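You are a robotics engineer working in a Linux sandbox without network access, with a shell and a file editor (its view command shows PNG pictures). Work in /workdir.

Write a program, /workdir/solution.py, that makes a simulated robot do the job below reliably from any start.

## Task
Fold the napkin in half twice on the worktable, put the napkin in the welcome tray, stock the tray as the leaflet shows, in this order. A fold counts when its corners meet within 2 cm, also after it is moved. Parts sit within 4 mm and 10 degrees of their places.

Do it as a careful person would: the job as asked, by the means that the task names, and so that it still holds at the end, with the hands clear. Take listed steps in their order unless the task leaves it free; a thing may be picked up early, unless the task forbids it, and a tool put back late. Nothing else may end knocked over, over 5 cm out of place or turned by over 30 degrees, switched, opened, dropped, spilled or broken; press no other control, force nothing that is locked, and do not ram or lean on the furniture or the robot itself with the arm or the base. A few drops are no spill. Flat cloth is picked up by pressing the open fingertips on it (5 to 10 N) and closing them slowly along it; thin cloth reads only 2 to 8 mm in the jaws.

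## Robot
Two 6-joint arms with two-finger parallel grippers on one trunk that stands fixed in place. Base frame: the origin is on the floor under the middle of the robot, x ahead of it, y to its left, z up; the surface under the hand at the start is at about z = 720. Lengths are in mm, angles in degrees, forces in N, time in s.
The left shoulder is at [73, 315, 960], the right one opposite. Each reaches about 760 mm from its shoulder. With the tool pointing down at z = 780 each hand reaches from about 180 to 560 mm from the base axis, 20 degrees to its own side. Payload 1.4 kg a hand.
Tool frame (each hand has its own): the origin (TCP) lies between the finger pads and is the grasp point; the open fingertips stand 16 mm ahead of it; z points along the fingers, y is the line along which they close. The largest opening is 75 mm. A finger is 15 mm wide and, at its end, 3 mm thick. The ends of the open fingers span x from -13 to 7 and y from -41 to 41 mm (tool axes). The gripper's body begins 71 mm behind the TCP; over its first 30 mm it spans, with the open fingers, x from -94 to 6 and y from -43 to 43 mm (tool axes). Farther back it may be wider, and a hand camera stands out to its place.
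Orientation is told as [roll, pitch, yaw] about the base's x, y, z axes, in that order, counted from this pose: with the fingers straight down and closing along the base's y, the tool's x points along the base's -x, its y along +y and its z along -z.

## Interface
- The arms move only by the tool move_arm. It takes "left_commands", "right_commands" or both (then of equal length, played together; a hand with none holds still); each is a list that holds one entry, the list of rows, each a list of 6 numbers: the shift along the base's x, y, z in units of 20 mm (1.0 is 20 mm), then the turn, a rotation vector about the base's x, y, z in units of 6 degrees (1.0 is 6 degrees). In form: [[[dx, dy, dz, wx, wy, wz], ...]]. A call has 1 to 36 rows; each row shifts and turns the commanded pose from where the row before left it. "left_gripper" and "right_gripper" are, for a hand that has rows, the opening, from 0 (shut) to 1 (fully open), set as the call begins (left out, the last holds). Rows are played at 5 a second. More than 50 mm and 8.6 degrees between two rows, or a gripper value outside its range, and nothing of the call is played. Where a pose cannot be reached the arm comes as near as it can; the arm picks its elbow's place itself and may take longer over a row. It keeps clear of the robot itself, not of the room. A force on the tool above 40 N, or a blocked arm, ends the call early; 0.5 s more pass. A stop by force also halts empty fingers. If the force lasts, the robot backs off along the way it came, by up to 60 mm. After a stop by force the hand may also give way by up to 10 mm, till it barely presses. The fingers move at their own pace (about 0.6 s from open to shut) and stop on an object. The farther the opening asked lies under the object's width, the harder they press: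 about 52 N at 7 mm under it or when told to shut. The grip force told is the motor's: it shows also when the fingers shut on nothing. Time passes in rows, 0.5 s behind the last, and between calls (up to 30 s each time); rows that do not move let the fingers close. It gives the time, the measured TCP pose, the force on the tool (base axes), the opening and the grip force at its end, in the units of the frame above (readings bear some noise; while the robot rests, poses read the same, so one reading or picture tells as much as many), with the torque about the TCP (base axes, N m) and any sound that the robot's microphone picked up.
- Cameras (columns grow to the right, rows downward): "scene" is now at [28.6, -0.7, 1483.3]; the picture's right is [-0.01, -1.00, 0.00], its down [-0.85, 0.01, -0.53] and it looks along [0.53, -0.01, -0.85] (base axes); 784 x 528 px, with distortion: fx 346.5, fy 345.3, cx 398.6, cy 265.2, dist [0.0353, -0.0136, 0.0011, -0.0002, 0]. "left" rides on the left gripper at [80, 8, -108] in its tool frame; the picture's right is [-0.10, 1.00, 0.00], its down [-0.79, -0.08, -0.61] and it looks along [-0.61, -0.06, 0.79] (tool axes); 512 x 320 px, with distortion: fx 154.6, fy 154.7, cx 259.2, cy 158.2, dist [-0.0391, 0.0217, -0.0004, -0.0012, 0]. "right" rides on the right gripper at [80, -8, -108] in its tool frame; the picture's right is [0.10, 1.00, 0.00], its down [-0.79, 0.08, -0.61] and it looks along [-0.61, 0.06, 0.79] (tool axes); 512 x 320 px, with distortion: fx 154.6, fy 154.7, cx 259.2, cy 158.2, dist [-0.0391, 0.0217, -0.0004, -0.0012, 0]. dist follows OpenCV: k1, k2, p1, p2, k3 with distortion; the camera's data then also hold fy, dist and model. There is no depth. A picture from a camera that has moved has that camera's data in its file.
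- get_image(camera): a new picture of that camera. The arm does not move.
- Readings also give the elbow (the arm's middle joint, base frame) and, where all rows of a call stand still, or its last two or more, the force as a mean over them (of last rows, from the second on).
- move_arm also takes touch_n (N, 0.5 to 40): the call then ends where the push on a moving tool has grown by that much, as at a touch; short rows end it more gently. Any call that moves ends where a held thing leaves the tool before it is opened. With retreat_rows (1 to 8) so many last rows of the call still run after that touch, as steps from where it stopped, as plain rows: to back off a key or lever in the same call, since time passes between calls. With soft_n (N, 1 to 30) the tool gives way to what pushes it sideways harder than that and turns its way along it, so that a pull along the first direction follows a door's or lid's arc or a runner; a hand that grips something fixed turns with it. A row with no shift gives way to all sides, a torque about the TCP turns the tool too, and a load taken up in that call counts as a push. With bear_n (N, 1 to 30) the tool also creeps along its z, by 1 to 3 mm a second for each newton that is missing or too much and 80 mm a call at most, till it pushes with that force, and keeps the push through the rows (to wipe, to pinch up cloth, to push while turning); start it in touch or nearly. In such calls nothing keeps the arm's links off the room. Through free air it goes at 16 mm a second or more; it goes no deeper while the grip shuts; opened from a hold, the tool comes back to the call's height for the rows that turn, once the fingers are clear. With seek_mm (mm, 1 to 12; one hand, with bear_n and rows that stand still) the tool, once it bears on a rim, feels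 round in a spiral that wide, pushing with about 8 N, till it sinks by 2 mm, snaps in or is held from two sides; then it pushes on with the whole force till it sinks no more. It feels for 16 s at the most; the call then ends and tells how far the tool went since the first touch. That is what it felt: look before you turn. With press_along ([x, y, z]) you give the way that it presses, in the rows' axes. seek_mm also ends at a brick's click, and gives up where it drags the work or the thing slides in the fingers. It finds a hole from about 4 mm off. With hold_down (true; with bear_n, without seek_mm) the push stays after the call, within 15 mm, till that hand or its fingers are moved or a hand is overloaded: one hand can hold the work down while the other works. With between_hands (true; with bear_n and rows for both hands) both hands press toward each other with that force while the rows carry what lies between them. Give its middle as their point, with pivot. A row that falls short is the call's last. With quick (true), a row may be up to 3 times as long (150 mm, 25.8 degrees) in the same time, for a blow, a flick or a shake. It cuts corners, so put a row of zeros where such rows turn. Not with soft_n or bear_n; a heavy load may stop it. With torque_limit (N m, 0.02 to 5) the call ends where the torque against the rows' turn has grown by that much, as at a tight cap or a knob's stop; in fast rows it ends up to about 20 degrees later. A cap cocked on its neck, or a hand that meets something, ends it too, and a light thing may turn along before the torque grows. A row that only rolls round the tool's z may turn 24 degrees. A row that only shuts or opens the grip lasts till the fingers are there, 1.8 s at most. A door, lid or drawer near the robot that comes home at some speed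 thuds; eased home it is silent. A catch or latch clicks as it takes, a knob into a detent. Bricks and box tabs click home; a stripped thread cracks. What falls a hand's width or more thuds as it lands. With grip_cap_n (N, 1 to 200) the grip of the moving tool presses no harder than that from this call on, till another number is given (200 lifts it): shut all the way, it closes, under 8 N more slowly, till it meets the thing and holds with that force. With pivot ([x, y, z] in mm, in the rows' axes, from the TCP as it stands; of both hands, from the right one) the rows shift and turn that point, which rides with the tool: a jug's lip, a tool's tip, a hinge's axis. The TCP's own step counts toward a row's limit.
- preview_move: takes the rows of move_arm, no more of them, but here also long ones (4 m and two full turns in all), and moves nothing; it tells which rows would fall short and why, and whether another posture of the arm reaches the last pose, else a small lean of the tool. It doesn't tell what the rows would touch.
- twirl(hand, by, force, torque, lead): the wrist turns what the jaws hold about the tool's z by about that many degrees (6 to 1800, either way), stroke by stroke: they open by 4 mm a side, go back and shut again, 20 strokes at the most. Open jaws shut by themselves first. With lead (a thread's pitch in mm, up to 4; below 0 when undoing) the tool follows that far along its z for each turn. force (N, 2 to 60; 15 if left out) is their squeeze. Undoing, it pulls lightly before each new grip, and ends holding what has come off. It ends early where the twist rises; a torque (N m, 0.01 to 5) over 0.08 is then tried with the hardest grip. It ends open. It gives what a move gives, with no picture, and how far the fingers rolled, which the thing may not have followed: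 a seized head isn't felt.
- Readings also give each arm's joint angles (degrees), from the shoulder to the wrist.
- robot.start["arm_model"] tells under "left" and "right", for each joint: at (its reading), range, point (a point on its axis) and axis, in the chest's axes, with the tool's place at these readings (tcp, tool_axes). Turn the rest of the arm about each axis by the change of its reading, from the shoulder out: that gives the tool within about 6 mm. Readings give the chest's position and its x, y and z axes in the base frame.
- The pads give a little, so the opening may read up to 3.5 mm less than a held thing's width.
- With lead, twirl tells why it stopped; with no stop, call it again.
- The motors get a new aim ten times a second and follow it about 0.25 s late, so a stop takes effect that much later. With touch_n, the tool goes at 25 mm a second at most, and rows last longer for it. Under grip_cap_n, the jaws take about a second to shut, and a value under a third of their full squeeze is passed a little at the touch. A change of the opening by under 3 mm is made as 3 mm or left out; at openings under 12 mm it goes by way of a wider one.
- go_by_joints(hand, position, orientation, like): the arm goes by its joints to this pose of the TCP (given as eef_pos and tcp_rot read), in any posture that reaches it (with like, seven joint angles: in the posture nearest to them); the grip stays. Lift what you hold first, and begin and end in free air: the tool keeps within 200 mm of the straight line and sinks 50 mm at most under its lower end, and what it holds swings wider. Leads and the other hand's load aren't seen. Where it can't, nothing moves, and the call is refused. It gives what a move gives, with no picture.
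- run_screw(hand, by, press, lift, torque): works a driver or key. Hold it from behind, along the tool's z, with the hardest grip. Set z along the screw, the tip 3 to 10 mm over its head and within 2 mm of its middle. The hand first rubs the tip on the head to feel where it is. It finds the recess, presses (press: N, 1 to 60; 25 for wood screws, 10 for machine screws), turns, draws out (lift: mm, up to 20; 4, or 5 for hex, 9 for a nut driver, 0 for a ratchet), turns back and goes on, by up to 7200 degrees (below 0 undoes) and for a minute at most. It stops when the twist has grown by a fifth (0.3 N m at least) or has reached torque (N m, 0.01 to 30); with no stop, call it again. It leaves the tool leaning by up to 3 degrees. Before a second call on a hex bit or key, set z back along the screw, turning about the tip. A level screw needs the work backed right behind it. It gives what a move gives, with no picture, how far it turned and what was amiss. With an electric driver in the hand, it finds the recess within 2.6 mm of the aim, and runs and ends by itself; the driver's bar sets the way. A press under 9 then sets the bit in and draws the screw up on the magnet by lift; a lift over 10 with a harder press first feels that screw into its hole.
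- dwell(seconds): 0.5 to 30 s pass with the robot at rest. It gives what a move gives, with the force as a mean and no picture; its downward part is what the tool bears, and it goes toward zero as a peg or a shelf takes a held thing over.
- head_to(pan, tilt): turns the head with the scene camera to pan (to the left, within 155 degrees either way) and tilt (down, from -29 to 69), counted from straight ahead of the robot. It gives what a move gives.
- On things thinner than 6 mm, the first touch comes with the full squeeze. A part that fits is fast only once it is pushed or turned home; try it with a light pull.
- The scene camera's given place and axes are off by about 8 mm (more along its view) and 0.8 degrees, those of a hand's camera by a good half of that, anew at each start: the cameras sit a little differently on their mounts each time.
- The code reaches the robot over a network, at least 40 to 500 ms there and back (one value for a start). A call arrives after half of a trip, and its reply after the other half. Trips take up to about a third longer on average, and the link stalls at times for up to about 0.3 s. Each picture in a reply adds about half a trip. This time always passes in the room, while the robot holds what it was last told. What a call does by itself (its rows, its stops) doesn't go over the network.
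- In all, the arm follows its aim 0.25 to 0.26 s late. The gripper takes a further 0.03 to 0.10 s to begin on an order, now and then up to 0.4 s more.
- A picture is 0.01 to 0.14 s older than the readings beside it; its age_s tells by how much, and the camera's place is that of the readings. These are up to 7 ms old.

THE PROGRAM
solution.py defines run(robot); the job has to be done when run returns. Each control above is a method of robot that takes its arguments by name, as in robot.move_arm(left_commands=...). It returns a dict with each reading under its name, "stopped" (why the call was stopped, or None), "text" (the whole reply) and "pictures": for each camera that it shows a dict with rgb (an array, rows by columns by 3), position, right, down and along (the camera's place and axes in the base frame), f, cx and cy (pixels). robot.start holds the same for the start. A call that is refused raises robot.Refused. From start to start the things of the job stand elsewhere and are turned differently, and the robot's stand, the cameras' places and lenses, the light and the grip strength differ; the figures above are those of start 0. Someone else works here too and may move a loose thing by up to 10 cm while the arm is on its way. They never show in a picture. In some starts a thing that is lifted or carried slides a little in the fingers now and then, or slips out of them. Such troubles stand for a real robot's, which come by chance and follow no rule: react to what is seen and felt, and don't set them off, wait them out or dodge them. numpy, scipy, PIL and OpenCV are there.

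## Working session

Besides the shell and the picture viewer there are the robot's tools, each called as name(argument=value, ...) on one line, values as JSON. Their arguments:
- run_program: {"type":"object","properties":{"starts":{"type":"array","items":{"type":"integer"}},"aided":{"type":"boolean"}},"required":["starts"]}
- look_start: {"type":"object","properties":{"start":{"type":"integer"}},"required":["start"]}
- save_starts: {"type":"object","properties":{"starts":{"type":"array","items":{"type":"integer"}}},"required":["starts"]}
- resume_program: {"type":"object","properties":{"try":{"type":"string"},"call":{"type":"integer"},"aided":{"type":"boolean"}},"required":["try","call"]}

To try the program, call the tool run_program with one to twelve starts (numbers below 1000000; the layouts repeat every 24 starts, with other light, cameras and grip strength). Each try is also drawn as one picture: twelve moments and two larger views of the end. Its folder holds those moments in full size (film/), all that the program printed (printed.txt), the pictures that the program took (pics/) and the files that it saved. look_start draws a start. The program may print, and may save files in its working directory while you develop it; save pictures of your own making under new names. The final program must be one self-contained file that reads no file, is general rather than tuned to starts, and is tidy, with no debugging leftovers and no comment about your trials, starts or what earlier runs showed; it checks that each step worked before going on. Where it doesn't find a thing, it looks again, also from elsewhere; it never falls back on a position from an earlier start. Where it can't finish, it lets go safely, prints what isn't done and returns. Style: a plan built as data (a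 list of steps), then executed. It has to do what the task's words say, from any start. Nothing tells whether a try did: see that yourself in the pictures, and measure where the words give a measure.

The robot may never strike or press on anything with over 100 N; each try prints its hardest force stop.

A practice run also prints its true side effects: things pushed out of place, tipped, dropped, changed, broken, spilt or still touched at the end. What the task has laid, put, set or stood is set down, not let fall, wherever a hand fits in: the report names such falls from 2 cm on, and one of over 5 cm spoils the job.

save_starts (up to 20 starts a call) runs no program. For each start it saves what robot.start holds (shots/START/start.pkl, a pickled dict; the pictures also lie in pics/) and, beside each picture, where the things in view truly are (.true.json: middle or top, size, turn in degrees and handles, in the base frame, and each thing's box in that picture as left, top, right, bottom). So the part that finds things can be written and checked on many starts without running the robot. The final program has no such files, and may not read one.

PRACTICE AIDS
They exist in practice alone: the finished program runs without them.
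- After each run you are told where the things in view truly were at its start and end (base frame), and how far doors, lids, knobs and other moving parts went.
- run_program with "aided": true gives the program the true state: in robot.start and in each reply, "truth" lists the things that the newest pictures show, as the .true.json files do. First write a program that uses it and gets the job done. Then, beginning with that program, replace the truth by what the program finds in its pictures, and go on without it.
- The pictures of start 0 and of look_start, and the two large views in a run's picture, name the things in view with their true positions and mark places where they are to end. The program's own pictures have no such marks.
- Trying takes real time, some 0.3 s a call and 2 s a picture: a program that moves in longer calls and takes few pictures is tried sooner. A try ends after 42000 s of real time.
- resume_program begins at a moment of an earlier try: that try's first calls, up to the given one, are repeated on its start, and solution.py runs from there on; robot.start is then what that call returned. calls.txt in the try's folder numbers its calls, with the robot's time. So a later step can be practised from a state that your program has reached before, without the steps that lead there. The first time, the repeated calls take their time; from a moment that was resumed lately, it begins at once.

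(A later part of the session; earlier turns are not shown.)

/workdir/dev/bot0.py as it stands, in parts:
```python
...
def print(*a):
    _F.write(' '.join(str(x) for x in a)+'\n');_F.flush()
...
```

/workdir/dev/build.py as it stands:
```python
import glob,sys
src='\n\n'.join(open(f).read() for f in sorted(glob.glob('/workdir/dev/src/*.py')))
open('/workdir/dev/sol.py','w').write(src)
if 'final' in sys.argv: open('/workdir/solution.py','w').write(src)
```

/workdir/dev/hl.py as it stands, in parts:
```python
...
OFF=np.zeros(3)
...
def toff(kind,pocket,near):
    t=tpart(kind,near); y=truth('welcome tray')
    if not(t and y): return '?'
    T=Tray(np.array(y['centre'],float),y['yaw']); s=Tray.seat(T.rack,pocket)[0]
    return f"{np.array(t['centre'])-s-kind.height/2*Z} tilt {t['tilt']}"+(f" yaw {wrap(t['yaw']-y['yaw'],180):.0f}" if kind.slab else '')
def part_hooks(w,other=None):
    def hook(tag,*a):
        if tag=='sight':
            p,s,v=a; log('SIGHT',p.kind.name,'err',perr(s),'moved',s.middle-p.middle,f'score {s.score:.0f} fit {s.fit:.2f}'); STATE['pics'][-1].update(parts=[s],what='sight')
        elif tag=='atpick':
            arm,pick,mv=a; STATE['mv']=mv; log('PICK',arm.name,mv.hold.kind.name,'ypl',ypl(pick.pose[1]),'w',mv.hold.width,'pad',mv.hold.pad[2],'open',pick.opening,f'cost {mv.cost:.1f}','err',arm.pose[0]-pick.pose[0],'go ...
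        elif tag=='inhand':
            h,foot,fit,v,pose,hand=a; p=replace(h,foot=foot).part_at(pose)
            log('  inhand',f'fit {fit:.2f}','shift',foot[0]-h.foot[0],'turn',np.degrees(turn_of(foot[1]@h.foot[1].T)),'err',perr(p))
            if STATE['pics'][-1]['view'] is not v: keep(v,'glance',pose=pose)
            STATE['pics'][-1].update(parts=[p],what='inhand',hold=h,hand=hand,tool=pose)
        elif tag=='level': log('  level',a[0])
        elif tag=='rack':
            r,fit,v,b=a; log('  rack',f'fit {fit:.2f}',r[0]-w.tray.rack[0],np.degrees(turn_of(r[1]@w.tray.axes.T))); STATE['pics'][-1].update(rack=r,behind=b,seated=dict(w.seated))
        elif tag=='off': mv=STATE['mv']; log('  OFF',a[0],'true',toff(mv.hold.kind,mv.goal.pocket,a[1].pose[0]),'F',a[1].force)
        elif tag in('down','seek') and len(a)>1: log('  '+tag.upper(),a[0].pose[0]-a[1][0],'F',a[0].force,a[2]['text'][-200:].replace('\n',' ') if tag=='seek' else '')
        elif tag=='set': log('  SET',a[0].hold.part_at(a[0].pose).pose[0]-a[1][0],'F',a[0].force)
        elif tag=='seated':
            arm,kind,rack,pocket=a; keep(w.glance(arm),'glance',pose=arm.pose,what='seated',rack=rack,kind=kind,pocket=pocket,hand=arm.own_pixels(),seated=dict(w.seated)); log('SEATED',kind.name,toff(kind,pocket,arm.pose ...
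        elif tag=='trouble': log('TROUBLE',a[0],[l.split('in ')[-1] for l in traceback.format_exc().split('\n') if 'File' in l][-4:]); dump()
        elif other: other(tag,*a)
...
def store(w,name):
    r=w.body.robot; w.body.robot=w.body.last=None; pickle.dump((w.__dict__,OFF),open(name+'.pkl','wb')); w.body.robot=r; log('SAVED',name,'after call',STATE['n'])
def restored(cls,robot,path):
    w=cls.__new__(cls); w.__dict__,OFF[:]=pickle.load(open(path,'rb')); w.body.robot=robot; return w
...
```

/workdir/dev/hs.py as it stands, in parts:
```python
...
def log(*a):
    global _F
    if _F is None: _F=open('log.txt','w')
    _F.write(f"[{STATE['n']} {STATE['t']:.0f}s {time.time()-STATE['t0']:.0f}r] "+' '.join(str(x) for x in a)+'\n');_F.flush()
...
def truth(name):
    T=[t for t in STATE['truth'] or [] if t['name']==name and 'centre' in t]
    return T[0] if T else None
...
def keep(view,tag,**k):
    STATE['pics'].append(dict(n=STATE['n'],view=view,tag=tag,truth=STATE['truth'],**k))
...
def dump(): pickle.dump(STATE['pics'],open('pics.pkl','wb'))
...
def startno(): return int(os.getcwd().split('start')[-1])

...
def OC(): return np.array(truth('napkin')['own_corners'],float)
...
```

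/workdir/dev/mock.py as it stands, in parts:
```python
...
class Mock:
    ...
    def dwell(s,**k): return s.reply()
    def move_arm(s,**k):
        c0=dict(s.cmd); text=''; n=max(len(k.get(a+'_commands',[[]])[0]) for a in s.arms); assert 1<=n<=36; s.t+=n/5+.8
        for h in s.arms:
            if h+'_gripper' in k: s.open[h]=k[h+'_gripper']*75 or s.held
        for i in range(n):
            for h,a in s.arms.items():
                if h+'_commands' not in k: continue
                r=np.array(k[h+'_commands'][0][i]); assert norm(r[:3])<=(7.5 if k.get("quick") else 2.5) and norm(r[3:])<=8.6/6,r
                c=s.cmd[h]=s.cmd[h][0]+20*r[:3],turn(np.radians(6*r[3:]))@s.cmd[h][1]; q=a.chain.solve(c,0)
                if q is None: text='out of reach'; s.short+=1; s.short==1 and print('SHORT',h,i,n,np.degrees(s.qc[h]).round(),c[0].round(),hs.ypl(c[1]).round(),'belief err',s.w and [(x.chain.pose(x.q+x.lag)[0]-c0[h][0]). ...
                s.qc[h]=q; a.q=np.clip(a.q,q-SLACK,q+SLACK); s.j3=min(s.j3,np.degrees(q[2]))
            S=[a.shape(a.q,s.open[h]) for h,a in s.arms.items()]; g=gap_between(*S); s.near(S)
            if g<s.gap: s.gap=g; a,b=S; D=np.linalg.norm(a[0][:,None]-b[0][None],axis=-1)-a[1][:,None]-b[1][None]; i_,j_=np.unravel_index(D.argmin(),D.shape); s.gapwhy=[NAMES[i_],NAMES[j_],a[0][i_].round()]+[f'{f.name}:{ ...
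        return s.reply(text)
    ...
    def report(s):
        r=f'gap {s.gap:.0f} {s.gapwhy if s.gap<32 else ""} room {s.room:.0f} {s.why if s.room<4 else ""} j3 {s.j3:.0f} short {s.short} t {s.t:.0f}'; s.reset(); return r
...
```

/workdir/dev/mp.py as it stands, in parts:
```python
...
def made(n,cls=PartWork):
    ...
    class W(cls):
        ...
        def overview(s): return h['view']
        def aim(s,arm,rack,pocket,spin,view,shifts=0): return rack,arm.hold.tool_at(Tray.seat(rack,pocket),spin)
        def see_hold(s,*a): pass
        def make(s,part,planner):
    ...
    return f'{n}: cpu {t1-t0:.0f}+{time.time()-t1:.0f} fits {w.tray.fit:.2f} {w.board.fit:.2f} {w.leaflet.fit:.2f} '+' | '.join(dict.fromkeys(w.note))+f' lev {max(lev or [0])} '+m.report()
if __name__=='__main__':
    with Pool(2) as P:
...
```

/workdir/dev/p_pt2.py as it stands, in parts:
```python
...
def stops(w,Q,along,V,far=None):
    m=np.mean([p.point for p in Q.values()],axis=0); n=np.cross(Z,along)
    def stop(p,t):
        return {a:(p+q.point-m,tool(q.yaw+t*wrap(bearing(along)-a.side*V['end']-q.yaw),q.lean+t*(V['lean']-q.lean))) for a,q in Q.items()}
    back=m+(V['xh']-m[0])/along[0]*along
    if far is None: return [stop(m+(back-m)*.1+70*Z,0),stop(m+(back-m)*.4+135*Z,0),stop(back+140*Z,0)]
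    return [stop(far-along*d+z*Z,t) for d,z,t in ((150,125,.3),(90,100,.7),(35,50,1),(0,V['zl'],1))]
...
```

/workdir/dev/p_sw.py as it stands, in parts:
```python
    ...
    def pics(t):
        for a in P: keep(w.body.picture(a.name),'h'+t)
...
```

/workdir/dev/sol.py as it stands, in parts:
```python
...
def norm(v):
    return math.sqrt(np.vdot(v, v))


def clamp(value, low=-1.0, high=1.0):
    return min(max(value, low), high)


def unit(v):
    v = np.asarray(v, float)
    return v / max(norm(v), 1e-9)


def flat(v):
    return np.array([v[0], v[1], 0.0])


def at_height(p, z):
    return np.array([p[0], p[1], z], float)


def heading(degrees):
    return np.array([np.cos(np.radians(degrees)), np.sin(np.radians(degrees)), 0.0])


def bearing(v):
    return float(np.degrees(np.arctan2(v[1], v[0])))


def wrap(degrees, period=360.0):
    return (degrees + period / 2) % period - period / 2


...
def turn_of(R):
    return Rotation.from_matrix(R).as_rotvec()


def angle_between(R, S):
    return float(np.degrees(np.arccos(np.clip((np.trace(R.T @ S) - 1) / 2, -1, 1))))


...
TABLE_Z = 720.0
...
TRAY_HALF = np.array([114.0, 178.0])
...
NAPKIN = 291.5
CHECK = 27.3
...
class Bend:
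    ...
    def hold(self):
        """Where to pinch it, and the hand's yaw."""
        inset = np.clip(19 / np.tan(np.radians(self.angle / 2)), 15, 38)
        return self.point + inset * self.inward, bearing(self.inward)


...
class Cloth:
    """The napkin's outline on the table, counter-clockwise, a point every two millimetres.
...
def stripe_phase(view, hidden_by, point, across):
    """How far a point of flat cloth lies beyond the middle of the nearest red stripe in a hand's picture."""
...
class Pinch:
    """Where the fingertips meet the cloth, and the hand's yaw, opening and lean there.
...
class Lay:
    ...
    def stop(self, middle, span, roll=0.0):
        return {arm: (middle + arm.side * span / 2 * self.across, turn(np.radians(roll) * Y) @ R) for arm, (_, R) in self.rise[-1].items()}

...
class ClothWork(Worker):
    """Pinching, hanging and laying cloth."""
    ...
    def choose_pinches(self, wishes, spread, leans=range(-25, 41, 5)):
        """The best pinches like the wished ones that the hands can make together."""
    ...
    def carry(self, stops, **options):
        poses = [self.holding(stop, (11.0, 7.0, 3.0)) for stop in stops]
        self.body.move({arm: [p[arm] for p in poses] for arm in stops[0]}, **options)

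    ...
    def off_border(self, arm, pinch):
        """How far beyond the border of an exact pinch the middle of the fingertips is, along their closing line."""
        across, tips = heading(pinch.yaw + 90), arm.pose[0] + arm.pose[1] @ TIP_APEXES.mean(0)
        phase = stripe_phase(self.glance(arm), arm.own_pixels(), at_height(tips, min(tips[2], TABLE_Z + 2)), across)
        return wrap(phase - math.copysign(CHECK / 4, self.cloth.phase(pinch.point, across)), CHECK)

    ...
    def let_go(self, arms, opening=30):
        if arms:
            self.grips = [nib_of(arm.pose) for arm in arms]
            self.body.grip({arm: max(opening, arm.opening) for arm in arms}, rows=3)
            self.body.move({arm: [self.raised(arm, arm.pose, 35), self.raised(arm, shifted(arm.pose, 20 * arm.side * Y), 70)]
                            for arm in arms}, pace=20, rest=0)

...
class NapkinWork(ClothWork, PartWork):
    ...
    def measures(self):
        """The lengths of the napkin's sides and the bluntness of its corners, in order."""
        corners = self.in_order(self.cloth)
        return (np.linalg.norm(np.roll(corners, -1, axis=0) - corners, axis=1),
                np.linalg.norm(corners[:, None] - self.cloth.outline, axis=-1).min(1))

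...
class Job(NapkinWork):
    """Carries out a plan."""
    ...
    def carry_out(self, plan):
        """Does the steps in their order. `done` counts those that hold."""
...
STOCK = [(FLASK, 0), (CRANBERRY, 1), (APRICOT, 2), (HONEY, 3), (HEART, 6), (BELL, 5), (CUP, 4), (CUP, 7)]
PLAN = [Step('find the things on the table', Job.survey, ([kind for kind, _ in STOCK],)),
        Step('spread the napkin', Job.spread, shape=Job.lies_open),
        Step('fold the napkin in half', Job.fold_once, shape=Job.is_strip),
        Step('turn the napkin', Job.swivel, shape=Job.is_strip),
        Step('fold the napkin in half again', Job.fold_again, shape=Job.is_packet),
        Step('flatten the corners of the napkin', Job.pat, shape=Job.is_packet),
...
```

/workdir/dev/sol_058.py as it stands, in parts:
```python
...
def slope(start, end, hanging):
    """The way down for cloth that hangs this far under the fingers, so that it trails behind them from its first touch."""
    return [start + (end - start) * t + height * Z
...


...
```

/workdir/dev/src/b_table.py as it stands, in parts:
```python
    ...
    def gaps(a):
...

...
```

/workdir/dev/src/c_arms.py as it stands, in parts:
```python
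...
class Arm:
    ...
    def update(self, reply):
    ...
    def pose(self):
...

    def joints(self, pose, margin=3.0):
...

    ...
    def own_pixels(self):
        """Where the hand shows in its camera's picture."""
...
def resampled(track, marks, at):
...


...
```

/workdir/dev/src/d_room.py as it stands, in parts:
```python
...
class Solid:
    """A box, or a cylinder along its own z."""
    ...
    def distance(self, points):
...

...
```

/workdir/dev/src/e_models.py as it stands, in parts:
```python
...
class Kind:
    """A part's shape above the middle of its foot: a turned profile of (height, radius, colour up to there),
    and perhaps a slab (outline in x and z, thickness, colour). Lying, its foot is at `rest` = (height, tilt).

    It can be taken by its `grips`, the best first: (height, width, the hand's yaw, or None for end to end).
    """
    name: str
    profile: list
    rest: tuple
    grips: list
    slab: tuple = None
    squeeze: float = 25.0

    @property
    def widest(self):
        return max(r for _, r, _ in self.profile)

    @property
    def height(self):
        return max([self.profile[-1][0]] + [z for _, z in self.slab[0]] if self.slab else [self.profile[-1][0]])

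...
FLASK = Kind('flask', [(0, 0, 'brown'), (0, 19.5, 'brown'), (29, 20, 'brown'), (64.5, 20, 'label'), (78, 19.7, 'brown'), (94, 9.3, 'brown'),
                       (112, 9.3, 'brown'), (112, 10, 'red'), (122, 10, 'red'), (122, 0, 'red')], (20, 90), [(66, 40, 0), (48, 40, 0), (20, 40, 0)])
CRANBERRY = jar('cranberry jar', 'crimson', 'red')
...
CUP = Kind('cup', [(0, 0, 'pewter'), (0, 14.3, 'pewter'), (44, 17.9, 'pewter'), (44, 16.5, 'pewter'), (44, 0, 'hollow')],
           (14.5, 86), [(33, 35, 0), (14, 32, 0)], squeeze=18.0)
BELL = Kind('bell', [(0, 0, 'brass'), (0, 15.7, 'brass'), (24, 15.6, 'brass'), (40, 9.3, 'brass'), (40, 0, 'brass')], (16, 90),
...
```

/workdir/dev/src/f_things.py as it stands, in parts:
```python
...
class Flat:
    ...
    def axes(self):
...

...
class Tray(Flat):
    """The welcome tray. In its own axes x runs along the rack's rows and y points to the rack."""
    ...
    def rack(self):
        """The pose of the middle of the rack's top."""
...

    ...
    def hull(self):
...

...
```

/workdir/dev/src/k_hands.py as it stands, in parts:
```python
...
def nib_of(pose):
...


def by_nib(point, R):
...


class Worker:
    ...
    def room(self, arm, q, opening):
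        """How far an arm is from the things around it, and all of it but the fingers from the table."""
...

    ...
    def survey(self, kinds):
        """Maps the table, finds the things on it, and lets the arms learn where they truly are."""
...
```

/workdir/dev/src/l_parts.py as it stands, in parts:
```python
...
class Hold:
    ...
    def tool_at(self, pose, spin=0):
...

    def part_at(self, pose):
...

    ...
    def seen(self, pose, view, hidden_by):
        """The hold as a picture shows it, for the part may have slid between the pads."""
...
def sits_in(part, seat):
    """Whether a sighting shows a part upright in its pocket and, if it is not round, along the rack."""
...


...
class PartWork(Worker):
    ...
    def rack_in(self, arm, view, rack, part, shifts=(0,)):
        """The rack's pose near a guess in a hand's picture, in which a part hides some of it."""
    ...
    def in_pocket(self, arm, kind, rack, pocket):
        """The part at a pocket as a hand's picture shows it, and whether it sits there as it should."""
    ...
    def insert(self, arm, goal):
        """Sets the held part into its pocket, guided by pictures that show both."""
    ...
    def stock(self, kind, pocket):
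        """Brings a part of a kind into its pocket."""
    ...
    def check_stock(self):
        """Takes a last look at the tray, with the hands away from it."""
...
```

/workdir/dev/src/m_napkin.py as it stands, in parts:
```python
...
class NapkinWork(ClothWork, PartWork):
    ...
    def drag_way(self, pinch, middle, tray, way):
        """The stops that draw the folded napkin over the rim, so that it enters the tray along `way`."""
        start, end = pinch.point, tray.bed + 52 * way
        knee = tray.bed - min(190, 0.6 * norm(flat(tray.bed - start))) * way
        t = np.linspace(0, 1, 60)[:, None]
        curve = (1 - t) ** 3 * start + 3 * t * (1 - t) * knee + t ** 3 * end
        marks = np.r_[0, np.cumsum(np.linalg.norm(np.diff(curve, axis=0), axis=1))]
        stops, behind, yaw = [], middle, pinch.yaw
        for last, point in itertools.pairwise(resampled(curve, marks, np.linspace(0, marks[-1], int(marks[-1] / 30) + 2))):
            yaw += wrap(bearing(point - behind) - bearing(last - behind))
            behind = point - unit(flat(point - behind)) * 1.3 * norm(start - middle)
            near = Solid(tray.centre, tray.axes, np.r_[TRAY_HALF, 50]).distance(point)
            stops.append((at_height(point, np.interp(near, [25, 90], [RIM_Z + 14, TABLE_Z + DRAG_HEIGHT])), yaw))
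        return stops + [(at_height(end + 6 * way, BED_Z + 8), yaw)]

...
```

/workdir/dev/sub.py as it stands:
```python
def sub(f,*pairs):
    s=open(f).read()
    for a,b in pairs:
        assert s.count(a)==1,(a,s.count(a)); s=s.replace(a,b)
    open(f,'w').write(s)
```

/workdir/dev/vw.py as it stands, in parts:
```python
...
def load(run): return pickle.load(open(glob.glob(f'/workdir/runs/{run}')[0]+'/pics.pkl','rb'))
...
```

```bash
cd /workdir/dev; python - <<'E'
from sub import sub
sub('src/e_models.py',
("or None for end to end).\n","or None for end to end).\n    In the hand's pictures a held part `seems_farther` from the camera than it is, by so much.\n"),
("    squeeze: float = 25.0\n","    squeeze: float = 40.0\n    seems_farther: float = 0.9\n"),
("[(66, 40, 0), (48, 40, 0), (20, 40, 0)])","[(66, 40, 0), (48, 40, 0), (20, 40, 0)],\n             seems_farther=-0.9)"),
("squeeze=18.0","squeeze=32.0"))
sub('mp.py',
("        def aim(s,arm,rack,pocket,spin,view,shifts=0): return rack,arm.hold.tool_at(Tray.seat(rack,pocket),spin)\n","        def rack_in(s,arm,view,rack,part,shifts=0): return rack\n        def in_pocket(s,*a): return None,True\n        def off_border(s,*a): return 0.\n"))
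sub('mock.py',("    def move_arm(s,**k):\n","    def move_arm(s,**k):\n        if 'bear_n' in k:\n            for h in s.arms:\n                if h+'_commands' in k: k[h+'_commands'][0][0]=[0,0,-.25,0,0,0]\n"))
s=open('hl.py').read()
a=s.index("        elif tag=='off':"); b=s.index("        elif tag=='trouble'")
s=s[:a]+'''        elif tag=='off': mv=STATE['mv']; log('  OFF',a[0],'true',toff(mv.hold.kind,mv.goal.pocket,a[1].pose[0]))
        elif tag in('down','over','rim') and len(a)>1:
            f=unit(flat(-a[1][1]@a[0].camera.p)); d=a[0].pose[0]-a[1][0]; log('  '+tag.upper(),np.array([d@f,d@np.cross(Z,f),d[2]]),'F',a[0].force)
        elif tag=='set': log('  SET',a[0].hold.part_at(a[0].pose).pose[0]-a[1][0],'F',a[0].force)
        elif tag=='kept': log('  KEPT',round(angle_between(a[0].foot[1],a[1].foot[1])),a[1].foot[0]-a[0].foot[0])
        elif tag=='inpocket':
            s,seat,v,pocket=a; keep(v,'glance',what='seated',parts=[s],seat=seat,pocket=pocket,hand=w.right.own_pixels(),seated=dict(w.seated)); R=seat[1].T@s.pose[1]
            log('INPOCKET',s.kind.name,sits_in(s,seat),s.pose[0]-seat[0],f'tilt {np.degrees(np.arccos(clamp(R[2,2]))):.0f} yaw {wrap(bearing(R[:,0]),180):.0f} fit {s.fit:.2f} score {s.score:.0f} true',toff(s.kind,pocket,s.middle))
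        elif tag=='seated': log('SEATED',a[0].name); dump()
        elif tag=='final': p,k=a; log('FINAL',p.kind.name,f'{p.fit:.2f} {p.score:.0f}',toff(p.kind,k,p.middle))
'''+s[b:]
s=s.replace("r,fit,v,b=a; log('  rack',f'fit {fit:.2f}',r[0]-w.tray.rack[0],np.degrees(turn_of(r[1]@w.tray.axes.T))); STATE['pics'][-1].update(rack=r,behind=b,seated=dict(w.seated))",
"r,fit,v,b=a; log('  rack',f'fit {fit:.2f}',r[0]-w.tray.rack[0],np.degrees(turn_of(r[1]@w.tray.axes.T))); STATE['pics'][-1]['view'] is v and STATE['pics'][-1].update(rack=r,seated=dict(w.seated))")
s+='''
def nap_state():
    t=truth('napkin')
    if not t or 'own_corners' not in t: return '?'
    oc=OC(); xy=max(norm((a-b)[:2]) for a in oc for b in oc)
    return f"gaps {gaps()} xy {xy:.0f} z {(oc[:,2]-720).round().astype(int).tolist()}"
def nap_hooks(w):
    def hook(tag,*a):
        if tag=='plan':
            STATE['P']=a[0]; [p for p in STATE['pics'] if p['tag']=='scene'][-1].update(pinches=list(a[0].values())); log('PLAN',w.handlings,[(x.name[0],p.point.round(),round(p.yaw),p.lean) for x,p in a[0].items()])
        elif tag=='note': log('NOTE',a[0])
        elif tag=='stripes': STATE['stripes']=a
        elif tag=='miss':
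            when,arm,pinch,miss=a; amp,patch,v=STATE['stripes']; keep(v,'stripes',what=when,patch=patch,miss=miss,pose=arm.pose,pinch=pinch,opening=arm.opening); d=nib_of(arm.pose)-pinch.point
            log(f'  MISS {when} {arm.name} op {pinch.opening} {miss:.1f} amp {amp:.2f} believed {d@heading(pinch.yaw+90):.1f} along {d@heading(pinch.yaw):.1f} z {d[2]:.1f} roll {np.degrees(arm.pose[1][2,1]):.1f}')
        elif tag in('shut','lifted') and any(p.exact for p in STATE['P'].values()): log('  ',tag,*[f'{x.name[0]} open {x.opening}' for x in STATE['P']])
        elif tag=='did':
            STATE['pics'][-1].update(what=a[0].work.__name__,ok=a[1]); log('DID',a[0].work.__name__,a[1],nap_state()); dump()
    return hook
_see=ClothWork.see_cloth
def see_cloth(s):
    c=_see(s); STATE['pics'][-1].update(grips=list(s.grips),layers=s.layers,open_corner=s.open_corner,seen=True)
    try: m=s.measures(); log('CLOTH',f'area {c.area/NAPKIN**2:.2f} sides',m[0].round(),'blunt',m[1].round(),nap_state())
    except Exception as e: log('CLOTH',e)
    return c
ClothWork.see_cloth=see_cloth
'''
open('hl.py','w').write(s)
E
cat > p_lab9.py <<'E'
import sys; sys.path.insert(0,'/workdir/dev')
from hl import *
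LIMIT=2700
def late(): return time.time()-STATE['t0']>LIMIT
class Late(BaseException): pass
def heap_away(w):
    c=w.see_cloth(); A=w.right
    Q=w.choose_pinches({A:Pinch(c.middle,0,70,press=6)},80); w.pinch(Q,60)
    R=A.pose[1]; bed=w.tray.bed-25*w.tray.axes[:,1]
    w.carry([{A:(at_height(nib_of(A.pose),900),R)},{A:(at_height(bed,900),R)},{A:(at_height(bed,750),R)}],pace=30,loaded=True); w.let_go([A],70)
def parts(w):
    w.survey([k for k,_ in STOCK])
    try: heap_away(w)
    except Trouble as e: log('heap',e)
    for k,p in STOCK:
        store(w,f'before{p}')
        try: w.stock(k,p)
        except Trouble as e: log('FAIL',k.name,e)
    w.check_stock()
def napkin(w):
    plan=PLAN[:7]
    while True:
        w.carry_out(plan); log('NAPKIN DONE',nap_state()); w.handlings=0; plan=PLAN[1:7]
        if time.time()-STATE['t0']>LIMIT-500: return
class Lab(Job):
    def observe(s):
        if late(): raise Late
        super().observe()
    def is_packet(s): return (np.abs(s.measures()[0]-143)<19).all()
for st in PLAN:
    if st.shape is Job.is_packet: st.shape=Lab.is_packet
def go(robot,mode):
    w=Lab(robot); part_hooks(w,nap_hooks(w))
    try: mode(w)
    except Late: log('LATE')
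@guarded
def run(robot): go(robot,parts if startno()//24%2 else napkin)
E
cat > mn.py <<'E'
"""mock run of the napkin steps on the stored head pictures"""
from mp import *
def rect(end,way,long,wide):
    n=np.cross(Z,way); k=np.array([end-long*way-wide/2*n,end-wide/2*n,end+wide/2*n,end-long*way+wide/2*n,end-long*way-wide/2*n]); k[:,2]=720
    m=np.r_[0,np.cumsum(np.linalg.norm(np.diff(k,axis=0),axis=1))]; o=resampled(k,m,np.arange(0,m[-1],2))
    s,t=np.meshgrid(np.arange(-long,0,2.),np.arange(-wide/2,wide/2,2.)); s,t=s.ravel(),t.ravel(); P=at_height(end,720)+s[:,None]*way+t[:,None]*n
    return Cloth(o,np.full(len(o),np.exp(4j*np.radians(bearing(way)))),None,P,np.sin(2*np.pi*(s+long/2)/CHECK)+np.sin(2*np.pi*t/CHECK))
def one(n):
    t0=time.time()
    class J(Job):
        def lay(s,lay):
            m.held=1.5; m.cur=None; super().lay(lay); end=lay.slope[-1]; way=unit(flat(end-lay.slope[-2])); ex=next(iter(lay.pinches.values())).exact; s.note.append(f'lay{len(lay.pinches)}{"e"*ex}@{end[:2]}')
            if not ex: s.cloth=rect(end+8*way,way,285,289) if len(lay.pinches)==2 else rect(end,way,230,200)
            else: s.cloth=rect(end+5*way,way,143,288 if s.layers==1 else 143)
        def presses(s,stops): s.stops=stops; return super().presses(stops)
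        def swivel(s):
            super().swivel(); p,y=s.stops[-1]; way=heading(y); way*=np.sign(way@(s.grips[0]-p)); s.cloth=rect(p+71*way,way,143,288); s.note.append(f'sw@{p[:2]} {y:.0f}')
        def put_in_tray(s):
            m.held=5; super().put_in_tray(); way=unit(flat(s.grips[0]-s.tray.bed)); s.cloth=rect(s.tray.bed+71*way,way,143,143); s.note.append('tray')
    w,m=made(n,J)
    def hook(tag,*a):
        if tag=='trouble':
            w.note.append('!'+str(a[0]))
            if len(w.note)>14: raise KeyboardInterrupt
        if tag=='did' and not a[1]: w.note.append('NO '+a[0].text)
    sol.HOOK=hook
    try: w.carry_out([replace(st,work=getattr(J,st.work.__name__)) for st in PLAN[1:7]]) 
    except (Trouble,KeyboardInterrupt) as e: w.note.append('FAIL '+str(e))
    except Exception: w.note.append(traceback.format_exc()[-500:])
    return f'{n}: cpu {time.time()-t0:.0f} '+' | '.join(w.note)+' '+m.report()
if __name__=='__main__':
    with Pool(2) as P:
        for r in P.imap(one,[int(a) for a in sys.argv[1:]] or sorted(H)): print(r[:700],flush=True)
E
python build.py; timeout 500 python mn.py 0 1; timeout 400 python mp.py 0 1
```

```text
0: cpu 104 lay2@[566.  42.] | lay2e@[495.  45.] | sw@[425. 100.] 65 | lay2e@[470.   0.] | !the tray is out of reach | !the tray is out of reach | !the tray is out of reach | lay1@[541. 155.] | lay2@[566.  42.] | lay2e@[495.  45.] | sw@[425. 100.] 65 | lay2e@[470.   0.] | !the tray is out of reach | !the tray is out of reach | !the tray is out of reach | FAIL  gap 29 ['m1', 'mot', array([ 470.,   82., 1055.]), 'approach:2424', 'travel:1699', 'go_over:1712', 'follow:704'] room 12  j3 16 short 0 t 420
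1: cpu 69 lay2@[566. -58.] | lay2e@[495. -40.] | sw@[ 425. -100.] -65 | lay2e@[470.  20.] | !the tray is out of reach | !the tray is out of reach | !the tray is out of reach | lay1@[541.  55.] | lay2@[566. -58.] | lay2e@[495. -40.] | sw@[ 425. -100.] -65 | lay2e@[470.  20.] | !the tray is out of reach | !the tray is out of reach | !the tray is out of reach | FAIL  gap 28 ['mot', 'm1', array([ 432.,   21., 1073.]), 'approach:2424', 'travel:1699', 'go_over:1712', 'follow:704'] room 6  j3 24 short 0 t 422
0: cpu 6+30 fits 1.00 0.86 0.71 flask:l0>S c0 | flask:r-15>P c1 | cranb~:l30>L c2 4s | cranb~:r45>S c3 3s | cranb:r-5>P c3 | apric~:l-10>L c2 5s | apric~:r45>S c3 3s | apric:r-5>P c2 | honey:l-10>S c1 | honey:r-5>P c0 | heart~:l1>L c1 3s | heart~:r44>S c6 | heart:r-0>P c0 | bell:l-5>S c0 | bell:r5>P c1 | cup:l-0>S c0 | cup:r-10>P c3 | cup:r-5>P c1 lev 80 gap 290  room -4 (left finger vs 11@[358.   4. 740.] nib [352.   8. 758.] in ['make', 'set_down', 'release', 'move']) j3 21 short 0 t 679
1: cpu 6+22 fits 1.00 0.84 0.69 flask~:l10>L c2 | flask~:r45>S c3 | flask:r25>P c1 | cranb~:l30>L c2 3s | cranb~:r-33>S c6 3s | cranb:r-35>P c3 | apric:l0>S c0 | apric:r30>P c2 | honey:l0>S c0 | honey:r30>P c3 | heart:r20>P c1 | bell:r35>P c4 | cup:l-0>S c0 | cup:r-5>P c2 | cup:r40>P c3 lev 150 gap 211  room 4 (left finger vs 11@[368. 154. 770.] nib [314. 160. 752.] in ['stock', 'make']) j3 18 short 0 t 543
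```

```bash
cd /workdir/dev; cat > t122.py <<'E'
from mn import *
n=int(sys.argv[1]); w,m=made(n,Job); w.see_cloth=lambda:None
e=np.array([w.table.low[0]+210,0,720]); w.cloth=rect(e+5*X,X,143,143); w.grips=[e]
H0=w.holding
def h(stop,mg):
    try: return H0(stop,mg)
    except Trouble:
        p,R=stop[w.right]; print('no',p,hs.ypl(R),[ (round(w.room(w.right,q,4)) if q is not None else None) for q in [w.right.joints(by_nib(p,R),7)]]); raise
w.holding=h; po=w.pinch_options
w.pinch_options=lambda *a:(lambda r:(print(len(r)),r)[1])(po(*a))
try: w.put_in_tray()
except Trouble as e: print(e)
print(w.tray.bed,w.tray.yaw)
E
python t122.py 0 | (head -8; tail -3)
```

```text
19
no [ 428. -236.  734.] [12. -0.  0.] [-4]
no [ 428. -236.  734.] [12. -0.  0.] [-4]
no [ 428. -236.  734.] [35. -0.  0.] [-6]
no [ 428. -236.  734.] [35. -0.  0.] [-6]
no [ 428. -236.  734.] [12. -0.  0.] [-4]
no [ 428. -236.  734.] [12. -0.  0.] [-4]
no [ 428. -236.  734.] [35. -0.  0.] [-6]
```

```bash
cd /workdir/dev; python - <<'E'
from sub import sub
sub('src/m_napkin.py',("            near = Solid(tray.centre, tray.axes, np.r_[TRAY_HALF, 50]).distance(point)\n            stops.append((at_height(point, np.interp(near, ","            stops.append((at_height(point, np.interp(tray.hull.distance(at_height(point, TABLE_Z)), "))
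E
python build.py; timeout 560 python mn.py | cut -c1-330
```

```text
0: cpu 12 lay2@[566.  42.] | lay2e@[495.  45.] | sw@[425. 100.] 65 | lay2e@[470.   0.] | tray gap 29 ['m1', 'mot', array([ 470.,   82., 1055.]), 'approach:2424', 'travel:1699', 'go_over:1712', 'follow:704'] room 11  j3 26 short 0 t 232
1: cpu 12 lay2@[566. -58.] | lay2e@[495. -40.] | sw@[ 425. -100.] -65 | lay2e@[470.  20.] | tray gap 28 ['mot', 'm1', array([ 432.,   21., 1073.]), 'approach:2424', 'travel:1699', 'go_over:1712', 'follow:704'] room 6  j3 30 short 0 t 231
2: cpu 9 lay2@[616.  82.] | lay2e@[545.  70.] | sw@[475.  60.] -80 | bell:l-5>S c1 | lay2e@[520.   0.] | tray gap 18 ['body', 'finger', array([564., 106., 846.]), 'lay:2552', 'pinch:2482', 'move:716', 'follow:704'] room -8 (left cam vs 11@[385. 306. 753.] nib [427. 152. 682.] in ['fold_again', 'lay', 'pinch', 'move']) j3 21 shor
3: cpu 14 lay2@[566.   0.] | lay2e@[495.   0.] | sw@[ 425. -120.] -65 | lay2e@[470.   0.] | tray gap 29 ['mot', 'm1', array([ 435.,   65., 1069.]), 'approach:2424', 'travel:1699', 'go_over:1712', 'follow:704'] room 11  j3 26 short 0 t 232
4: cpu 11 lay2@[616. -52.] | lay2e@[545. -35.] | sw@[475. -60.] -65 | lay2e@[520.  40.] | tray gap 28 ['mot', 'm1', array([ 484.,   25., 1075.]), 'approach:2424', 'travel:1699', 'go_over:1712', 'follow:704'] room 10  j3 23 short 0 t 237
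5: cpu 12 lay2@[568.  40.] | lay2e@[495.  20.] | sw@[455. 100.] 65 | lay2e@[470.   0.] | tray gap 19 ['finger', 'body', array([521.,  40., 851.]), 'lay:2552', 'pinch:2482', 'move:716', 'follow:704'] room 11  j3 26 short 0 t 230
7: cpu 9 lay2@[ 616. -176.] | lay2e@[ 485. -150.] | sw@[ 475. -140.] 80 | lay2e@[ 485. -115.] | tray gap 24 ['finger', 'finger', array([ 549., -117.,  899.]), 'approach:2424', 'travel:1699', 'go_over:1716', 'follow:704'] room 11  j3 18 short 0 t 233
8: cpu 9 lay2@[ 566. -112.] | lay2e@[495. -85.] | sw@[ 425. -100.] -80 | lay2e@[470. -10.] | tray gap 25 ['finger', 'cam', array([466., -94., 897.]), 'approach:2424', 'travel:1699', 'go_over:1716', 'follow:704'] room -0 (left cam vs 12@[313. 123. 753.] nib [438.  20. 673.] in ['carry_out', 'napkin_step', 'swivel', 'move']) j3 21
9: cpu 9 lay2@[ 616. -132.] | lay2e@[ 485. -130.] | sw@[ 475. -140.] 80 | lay2e@[485. -90.] | tray gap 25 ['body', 'cam', array([542., -98., 860.]), 'lay:2552', 'pinch:2482', 'move:716', 'follow:704'] room 8  j3 21 short 0 t 227
10: cpu 12 lay2@[616. -14.] | lay2e@[545.   0.] | sw@[505.  40.] 65 | lay2e@[485.   0.] | tray gap 21 ['body', 'finger', array([545.,  -9., 842.]), 'lay:2552', 'pinch:2482', 'move:716', 'follow:704'] room -5 (left cam vs 10@[543. 239. 753.] nib [514. 113. 679.] in ['carry_out', 'napkin_step', 'fold_again', 'lay']) j3 16 short 0 
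12: cpu 9 lay2@[616. 120.] | lay2e@[545. 125.] | sw@[490. 100.] -95 | lay2e@[520.  75.] | tray gap 19 ['fore', 'mot', array([ 449.,  188., 1142.]), 'travel:1699', 'go_over:1708', 'move:716', 'follow:704'] room -10 (left cam vs 18@[477. 337. 777.] nib [455. 189. 670.] in ['fold_again', 'lay', 'pinch', 'move']) j3 22 short 0 t 231
14: cpu 15 lay2@[516.  22.] | lay2e@[445.   0.] | sw@[420. 140.] 65 | lay2e@[420.   0.] | tray gap 27 ['m1', 'mot', array([ 418.,   35., 1054.]), 'approach:2424', 'travel:1699', 'go_over:1712', 'follow:704'] room 9  j3 33 short 0 t 231
15: cpu 13 lay2@[616. -42.] | lay2e@[545. -45.] | sw@[475. -60.] -65 | apric:l0>S c0 | lay2e@[520.  40.] | tray gap 28 ['mot', 'm1', array([ 484.,   15., 1076.]), 'approach:2424', 'travel:1699', 'go_over:1712', 'follow:704'] room 8  j3 21 short 0 t 264
16: cpu 17 lay2@[516.   0.] | lay2e@[445.   0.] | sw@[ 420. -140.] -65 | lay2e@[420.   0.] | tray gap 23 ['body', 'finger', array([483.,  56., 845.]), 'lay:2552', 'pinch:2482', 'move:716', 'follow:704'] room 9  j3 36 short 0 t 226
17: cpu 9 lay2@[566.  96.] | lay2e@[495.  95.] | sw@[440. 140.] -80 | lay2e@[470.  45.] | tray gap 24 ['cam', 'finger', array([441.,  94., 935.]), 'approach:2424', 'travel:1699', 'go_over:1712', 'follow:704'] room 14  j3 30 short 0 t 230
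18: cpu 14 lay2@[566.  40.] | lay2e@[495.  30.] | sw@[440. 100.] 65 | lay2e@[470.  80.] | tray gap 20 ['finger', 'body', array([524.,  42., 851.]), 'lay:2552', 'pinch:2482', 'move:716', 'follow:704'] room 14  j3 23 short 0 t 236
21: cpu 10 lay2@[562.  98.] | lay2e@[495.  70.] | sw@[440.  80.] 65 | lay2e@[470.   0.] | tray gap 24 ['body', 'finger', array([537., 111., 881.]), 'approach:2429', 'hover:2435', 'move:716', 'follow:704'] room 11  j3 21 short 0 t 230
22: cpu 11 lay2@[616. -12.] | lay2e@[545.   0.] | sw@[505.  40.] 65 | lay2e@[520.   0.] | tray gap 27 ['finger', 'finger', array([520.,  45., 847.]), 'lay:2552', 'pinch:2482', 'move:716', 'follow:704'] room 11  j3 19 short 0 t 233
23: cpu 14 lay2@[566. -12.] | lay2e@[495.   0.] | sw@[ 425. -120.] -65 | lay2e@[435.   0.] | tray gap 29 ['mot', 'm1', array([ 435.,   65., 1069.]), 'approach:2424', 'travel:1699', 'go_over:1712', 'follow:704'] room 12  j3 27 short 0 t 237
```

```bash
cd /workdir/dev; cat > t123.py <<'E'
import sys; sys.path.insert(0,'/workdir/dev')
from hl import *
import glob
from multiprocessing import Pool
hs.log=lambda *a:None
def one(r):
    if not glob.glob(r+'/before0.pkl'): return ''
    P=pickle.load(open(r+'/pics.pkl','rb')); out=[]; w=restored(Job,None,r+'/before0.pkl'); w.loose=[]
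    for p in P:
        if p.get('tray'): w.tray=p['tray']
        if p.get('what')!='seated': continue
        v,kind,pocket=p['view'],p['kind'],p['pocket']; STATE['truth']=p['truth']; w.seated=p['seated']
        w.glance=lambda a:v; w.right.own_pixels=lambda:p['hand']; t0=time.time()
        try: s,ok=w.in_pocket(w.right,kind,p['rack'],pocket)
        except Trouble as e: out.append(str(e)); continue
        t=toff(kind,pocket,s.middle); R=p['rack'][1].T@s.pose[1]; tilt=np.degrees(np.arccos(clamp(R[2,2]))); bad=float(t.split('tilt')[1].split()[0])>5
        out.append(f'{kind.name[:3]} {int(ok)} {s.fit:.2f}'+(f' y{wrap(bearing(R[:,0]),180):.0f}/{t.split("yaw")[1]}' if kind.slab else '')+(f' t{tilt:.0f} {s.pose[0]-Tray.seat(p["rack"],pocket)[0]} s{s.score:.0f} '+'BAD'*bad+t if bad or not ok else ''))
    return r[-3:]+' '+' | '.join(out)+f' {time.time()-t0:.1f}s'
with Pool(2) as Q:
    for x in Q.imap(one,sorted(glob.glob('/workdir/runs/083_*'))): print(x)
import vw
for p in vw.load('073_start624'):
    if p.get('what')=='pressed' and p['tag']=='right': print(stripe_phase(p['view'],np.zeros((320,512),bool),np.array([448.4,38.7,713.6]),X))
h=[p for p in vw.load('083_start840') if p.get('what')=='inhand'][3]; t0=time.time(); print(h['hold'].seen(h['tool'],h['view'],h['hand']).foot[0],time.time()-t0)
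E
python t123.py
```

```text
840 fla 1 0.75 | cra 1 0.66 | apr 0 0.80 t19 [ 0.6 -7.2  8. ] s825 [-0.2  0.3  0. ] tilt 0 | hon 1 0.79 | hea 1 0.69 y-2/ -2 | bel 1 0.66 y-1/ -2 | cup 1 0.60 0.3s

843 cra 1 0.72 | apr 1 0.79 | hon 1 0.70 | bel 0 0.61 y-3/ -5 t11 [ 5.  -1.1  3.9] s583 [-1.1 -1.4  0.1] tilt 0 yaw -5 | cup 1 0.78 | cup 1 0.75 0.3s
844 fla 1 0.66 | cra 1 0.63 | apr 0 0.79 t18 [-10.2  -2.6   3.8] s488 [ 0.2 -0.4  0. ] tilt 0 | hon 0 0.86 t17 [ 6.8 -3.4  5.9] s1663 [-1.5  1.2  0. ] tilt 0 | hea 1 0.75 y-0/ 0 | bel 0 0.77 y-2/ -1 t1 [-2.7 -3.1  9.3] s694 [-1.3  0.5  0.1] tilt 0 yaw -1 | cup 0 0.60 t39 [-8.2  3.8  8.7] s931 BAD[ 6.4 -1.1  3. ] tilt 50 | cup 1 0.62 0.3s
845 fla 1 0.64 | cra 1 0.60 | apr 1 0.62 | hon 1 1.00 | hea 0 0.55 y-12/ -12 t1 [-5.8 -2.1  9.5] s287 BAD[-3.   0.2 13. ] tilt 7 yaw -12 0.4s
846 fla 1 0.79 | cra 1 0.75 | apr 1 0.83 | hon 1 0.72 | hea 1 0.73 y-2/ -2 | bel 1 0.77 y-7/ -9 | cup 0 0.70 t55 [14.3  2.3 12.2] s1183 BAD[-5.3 -0.8  2. ] tilt 56 | cup 0 0.64 t57 [12.  -1.7 12.8] s1066 BAD[-9.5  3.1  2. ] tilt 55 0.3s
848 fla 1 0.69 | cra 1 0.53 | apr 1 0.74 | hon 1 0.66 | bel 1 0.63 y2/ 10 | cup 0 0.78 t48 [  3.3 -13.3   8. ] s664 BAD[-2.7  8.5  3. ] tilt 46 | cup 1 0.58 0.3s
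850 fla 1 0.83 | cra 1 0.67 | apr 1 0.74 | hon 1 0.72 | hea 1 0.83 y-3/ -3 | bel 1 0.79 y2/ 1 | cup 1 0.66 | cup 0 0.63 t54 [-12.1  -2.8   9.6] s517 BAD[ 1.6 -1.9  1. ] tilt 60 0.4s
851 fla 0 0.50 t1 [-21.1 -19.3   8.8] s20 BAD[-66.1 -41.4 -40. ] tilt 107 | cra 0 0.84 t15 [2.5 5.6 5.9] s1689 [-2.5 -1.1  0. ] tilt 0 | apr 1 0.82 | hon 1 0.72 | hea 0 0.78 y-1/ 0 t1 [-3.  -2.6 12.2] s665 [-1.   1.5  0. ] tilt 0 yaw 0 | bel 1 0.70 y0/ 1 | cup 1 0.66 0.3s
853 fla 1 0.81 | cra 1 0.80 | apr 1 0.77 | hon 1 0.82 | hea 0 0.74 y-2/ -3 t2 [-1.9  1.2 11.5] s705 [ 1.  -0.8  0. ] tilt 0 yaw -3 | bel 1 0.78 y4/ 2 | cup 1 0.70 | cup 1 0.57 0.3s
857 fla 1 0.77 | cra 0 0.66 t178 [-0.5  0.8 43. ] s514 BAD[ 0.4 -1.2  0. ] tilt 180 | apr 1 0.80 | hon 1 0.72 | hea 0 0.64 y-2/ -3 t2 [-1.5 -0.8 13.1] s557 [-0.7 -0.1  0. ] tilt 0 yaw -3 | bel 1 0.70 y2/ -1 | cup 1 0.60 | cup 1 0.60 0.4s
862 fla 1 0.74 | cra 1 0.54 | apr 1 0.81 | hon 1 0.65 | hea 0 0.54 y-86/ 1 t100 [49.2 32.4 25.8] s136 BAD[ 18.  -1. -12.] tilt 82 yaw 1 | bel 0 0.69 y-1/ -1 t14 [7.  0.2 5.7] s737 [ 0.3 -1.2  0.1] tilt 0 yaw -1 | cup 0 0.96 t37 [-5.2 -1.4  7.8] s911 BAD[ 6.7 -2.4  4. ] tilt 35 | cup 0 0.80 t14 [ 3.2 -9.4  5.7] s1278 [1.2 1.3 0. ] tilt 0 0.3s
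-5.3155783277262385
[18.9  0.8 58.3] 0.010977983474731445
```

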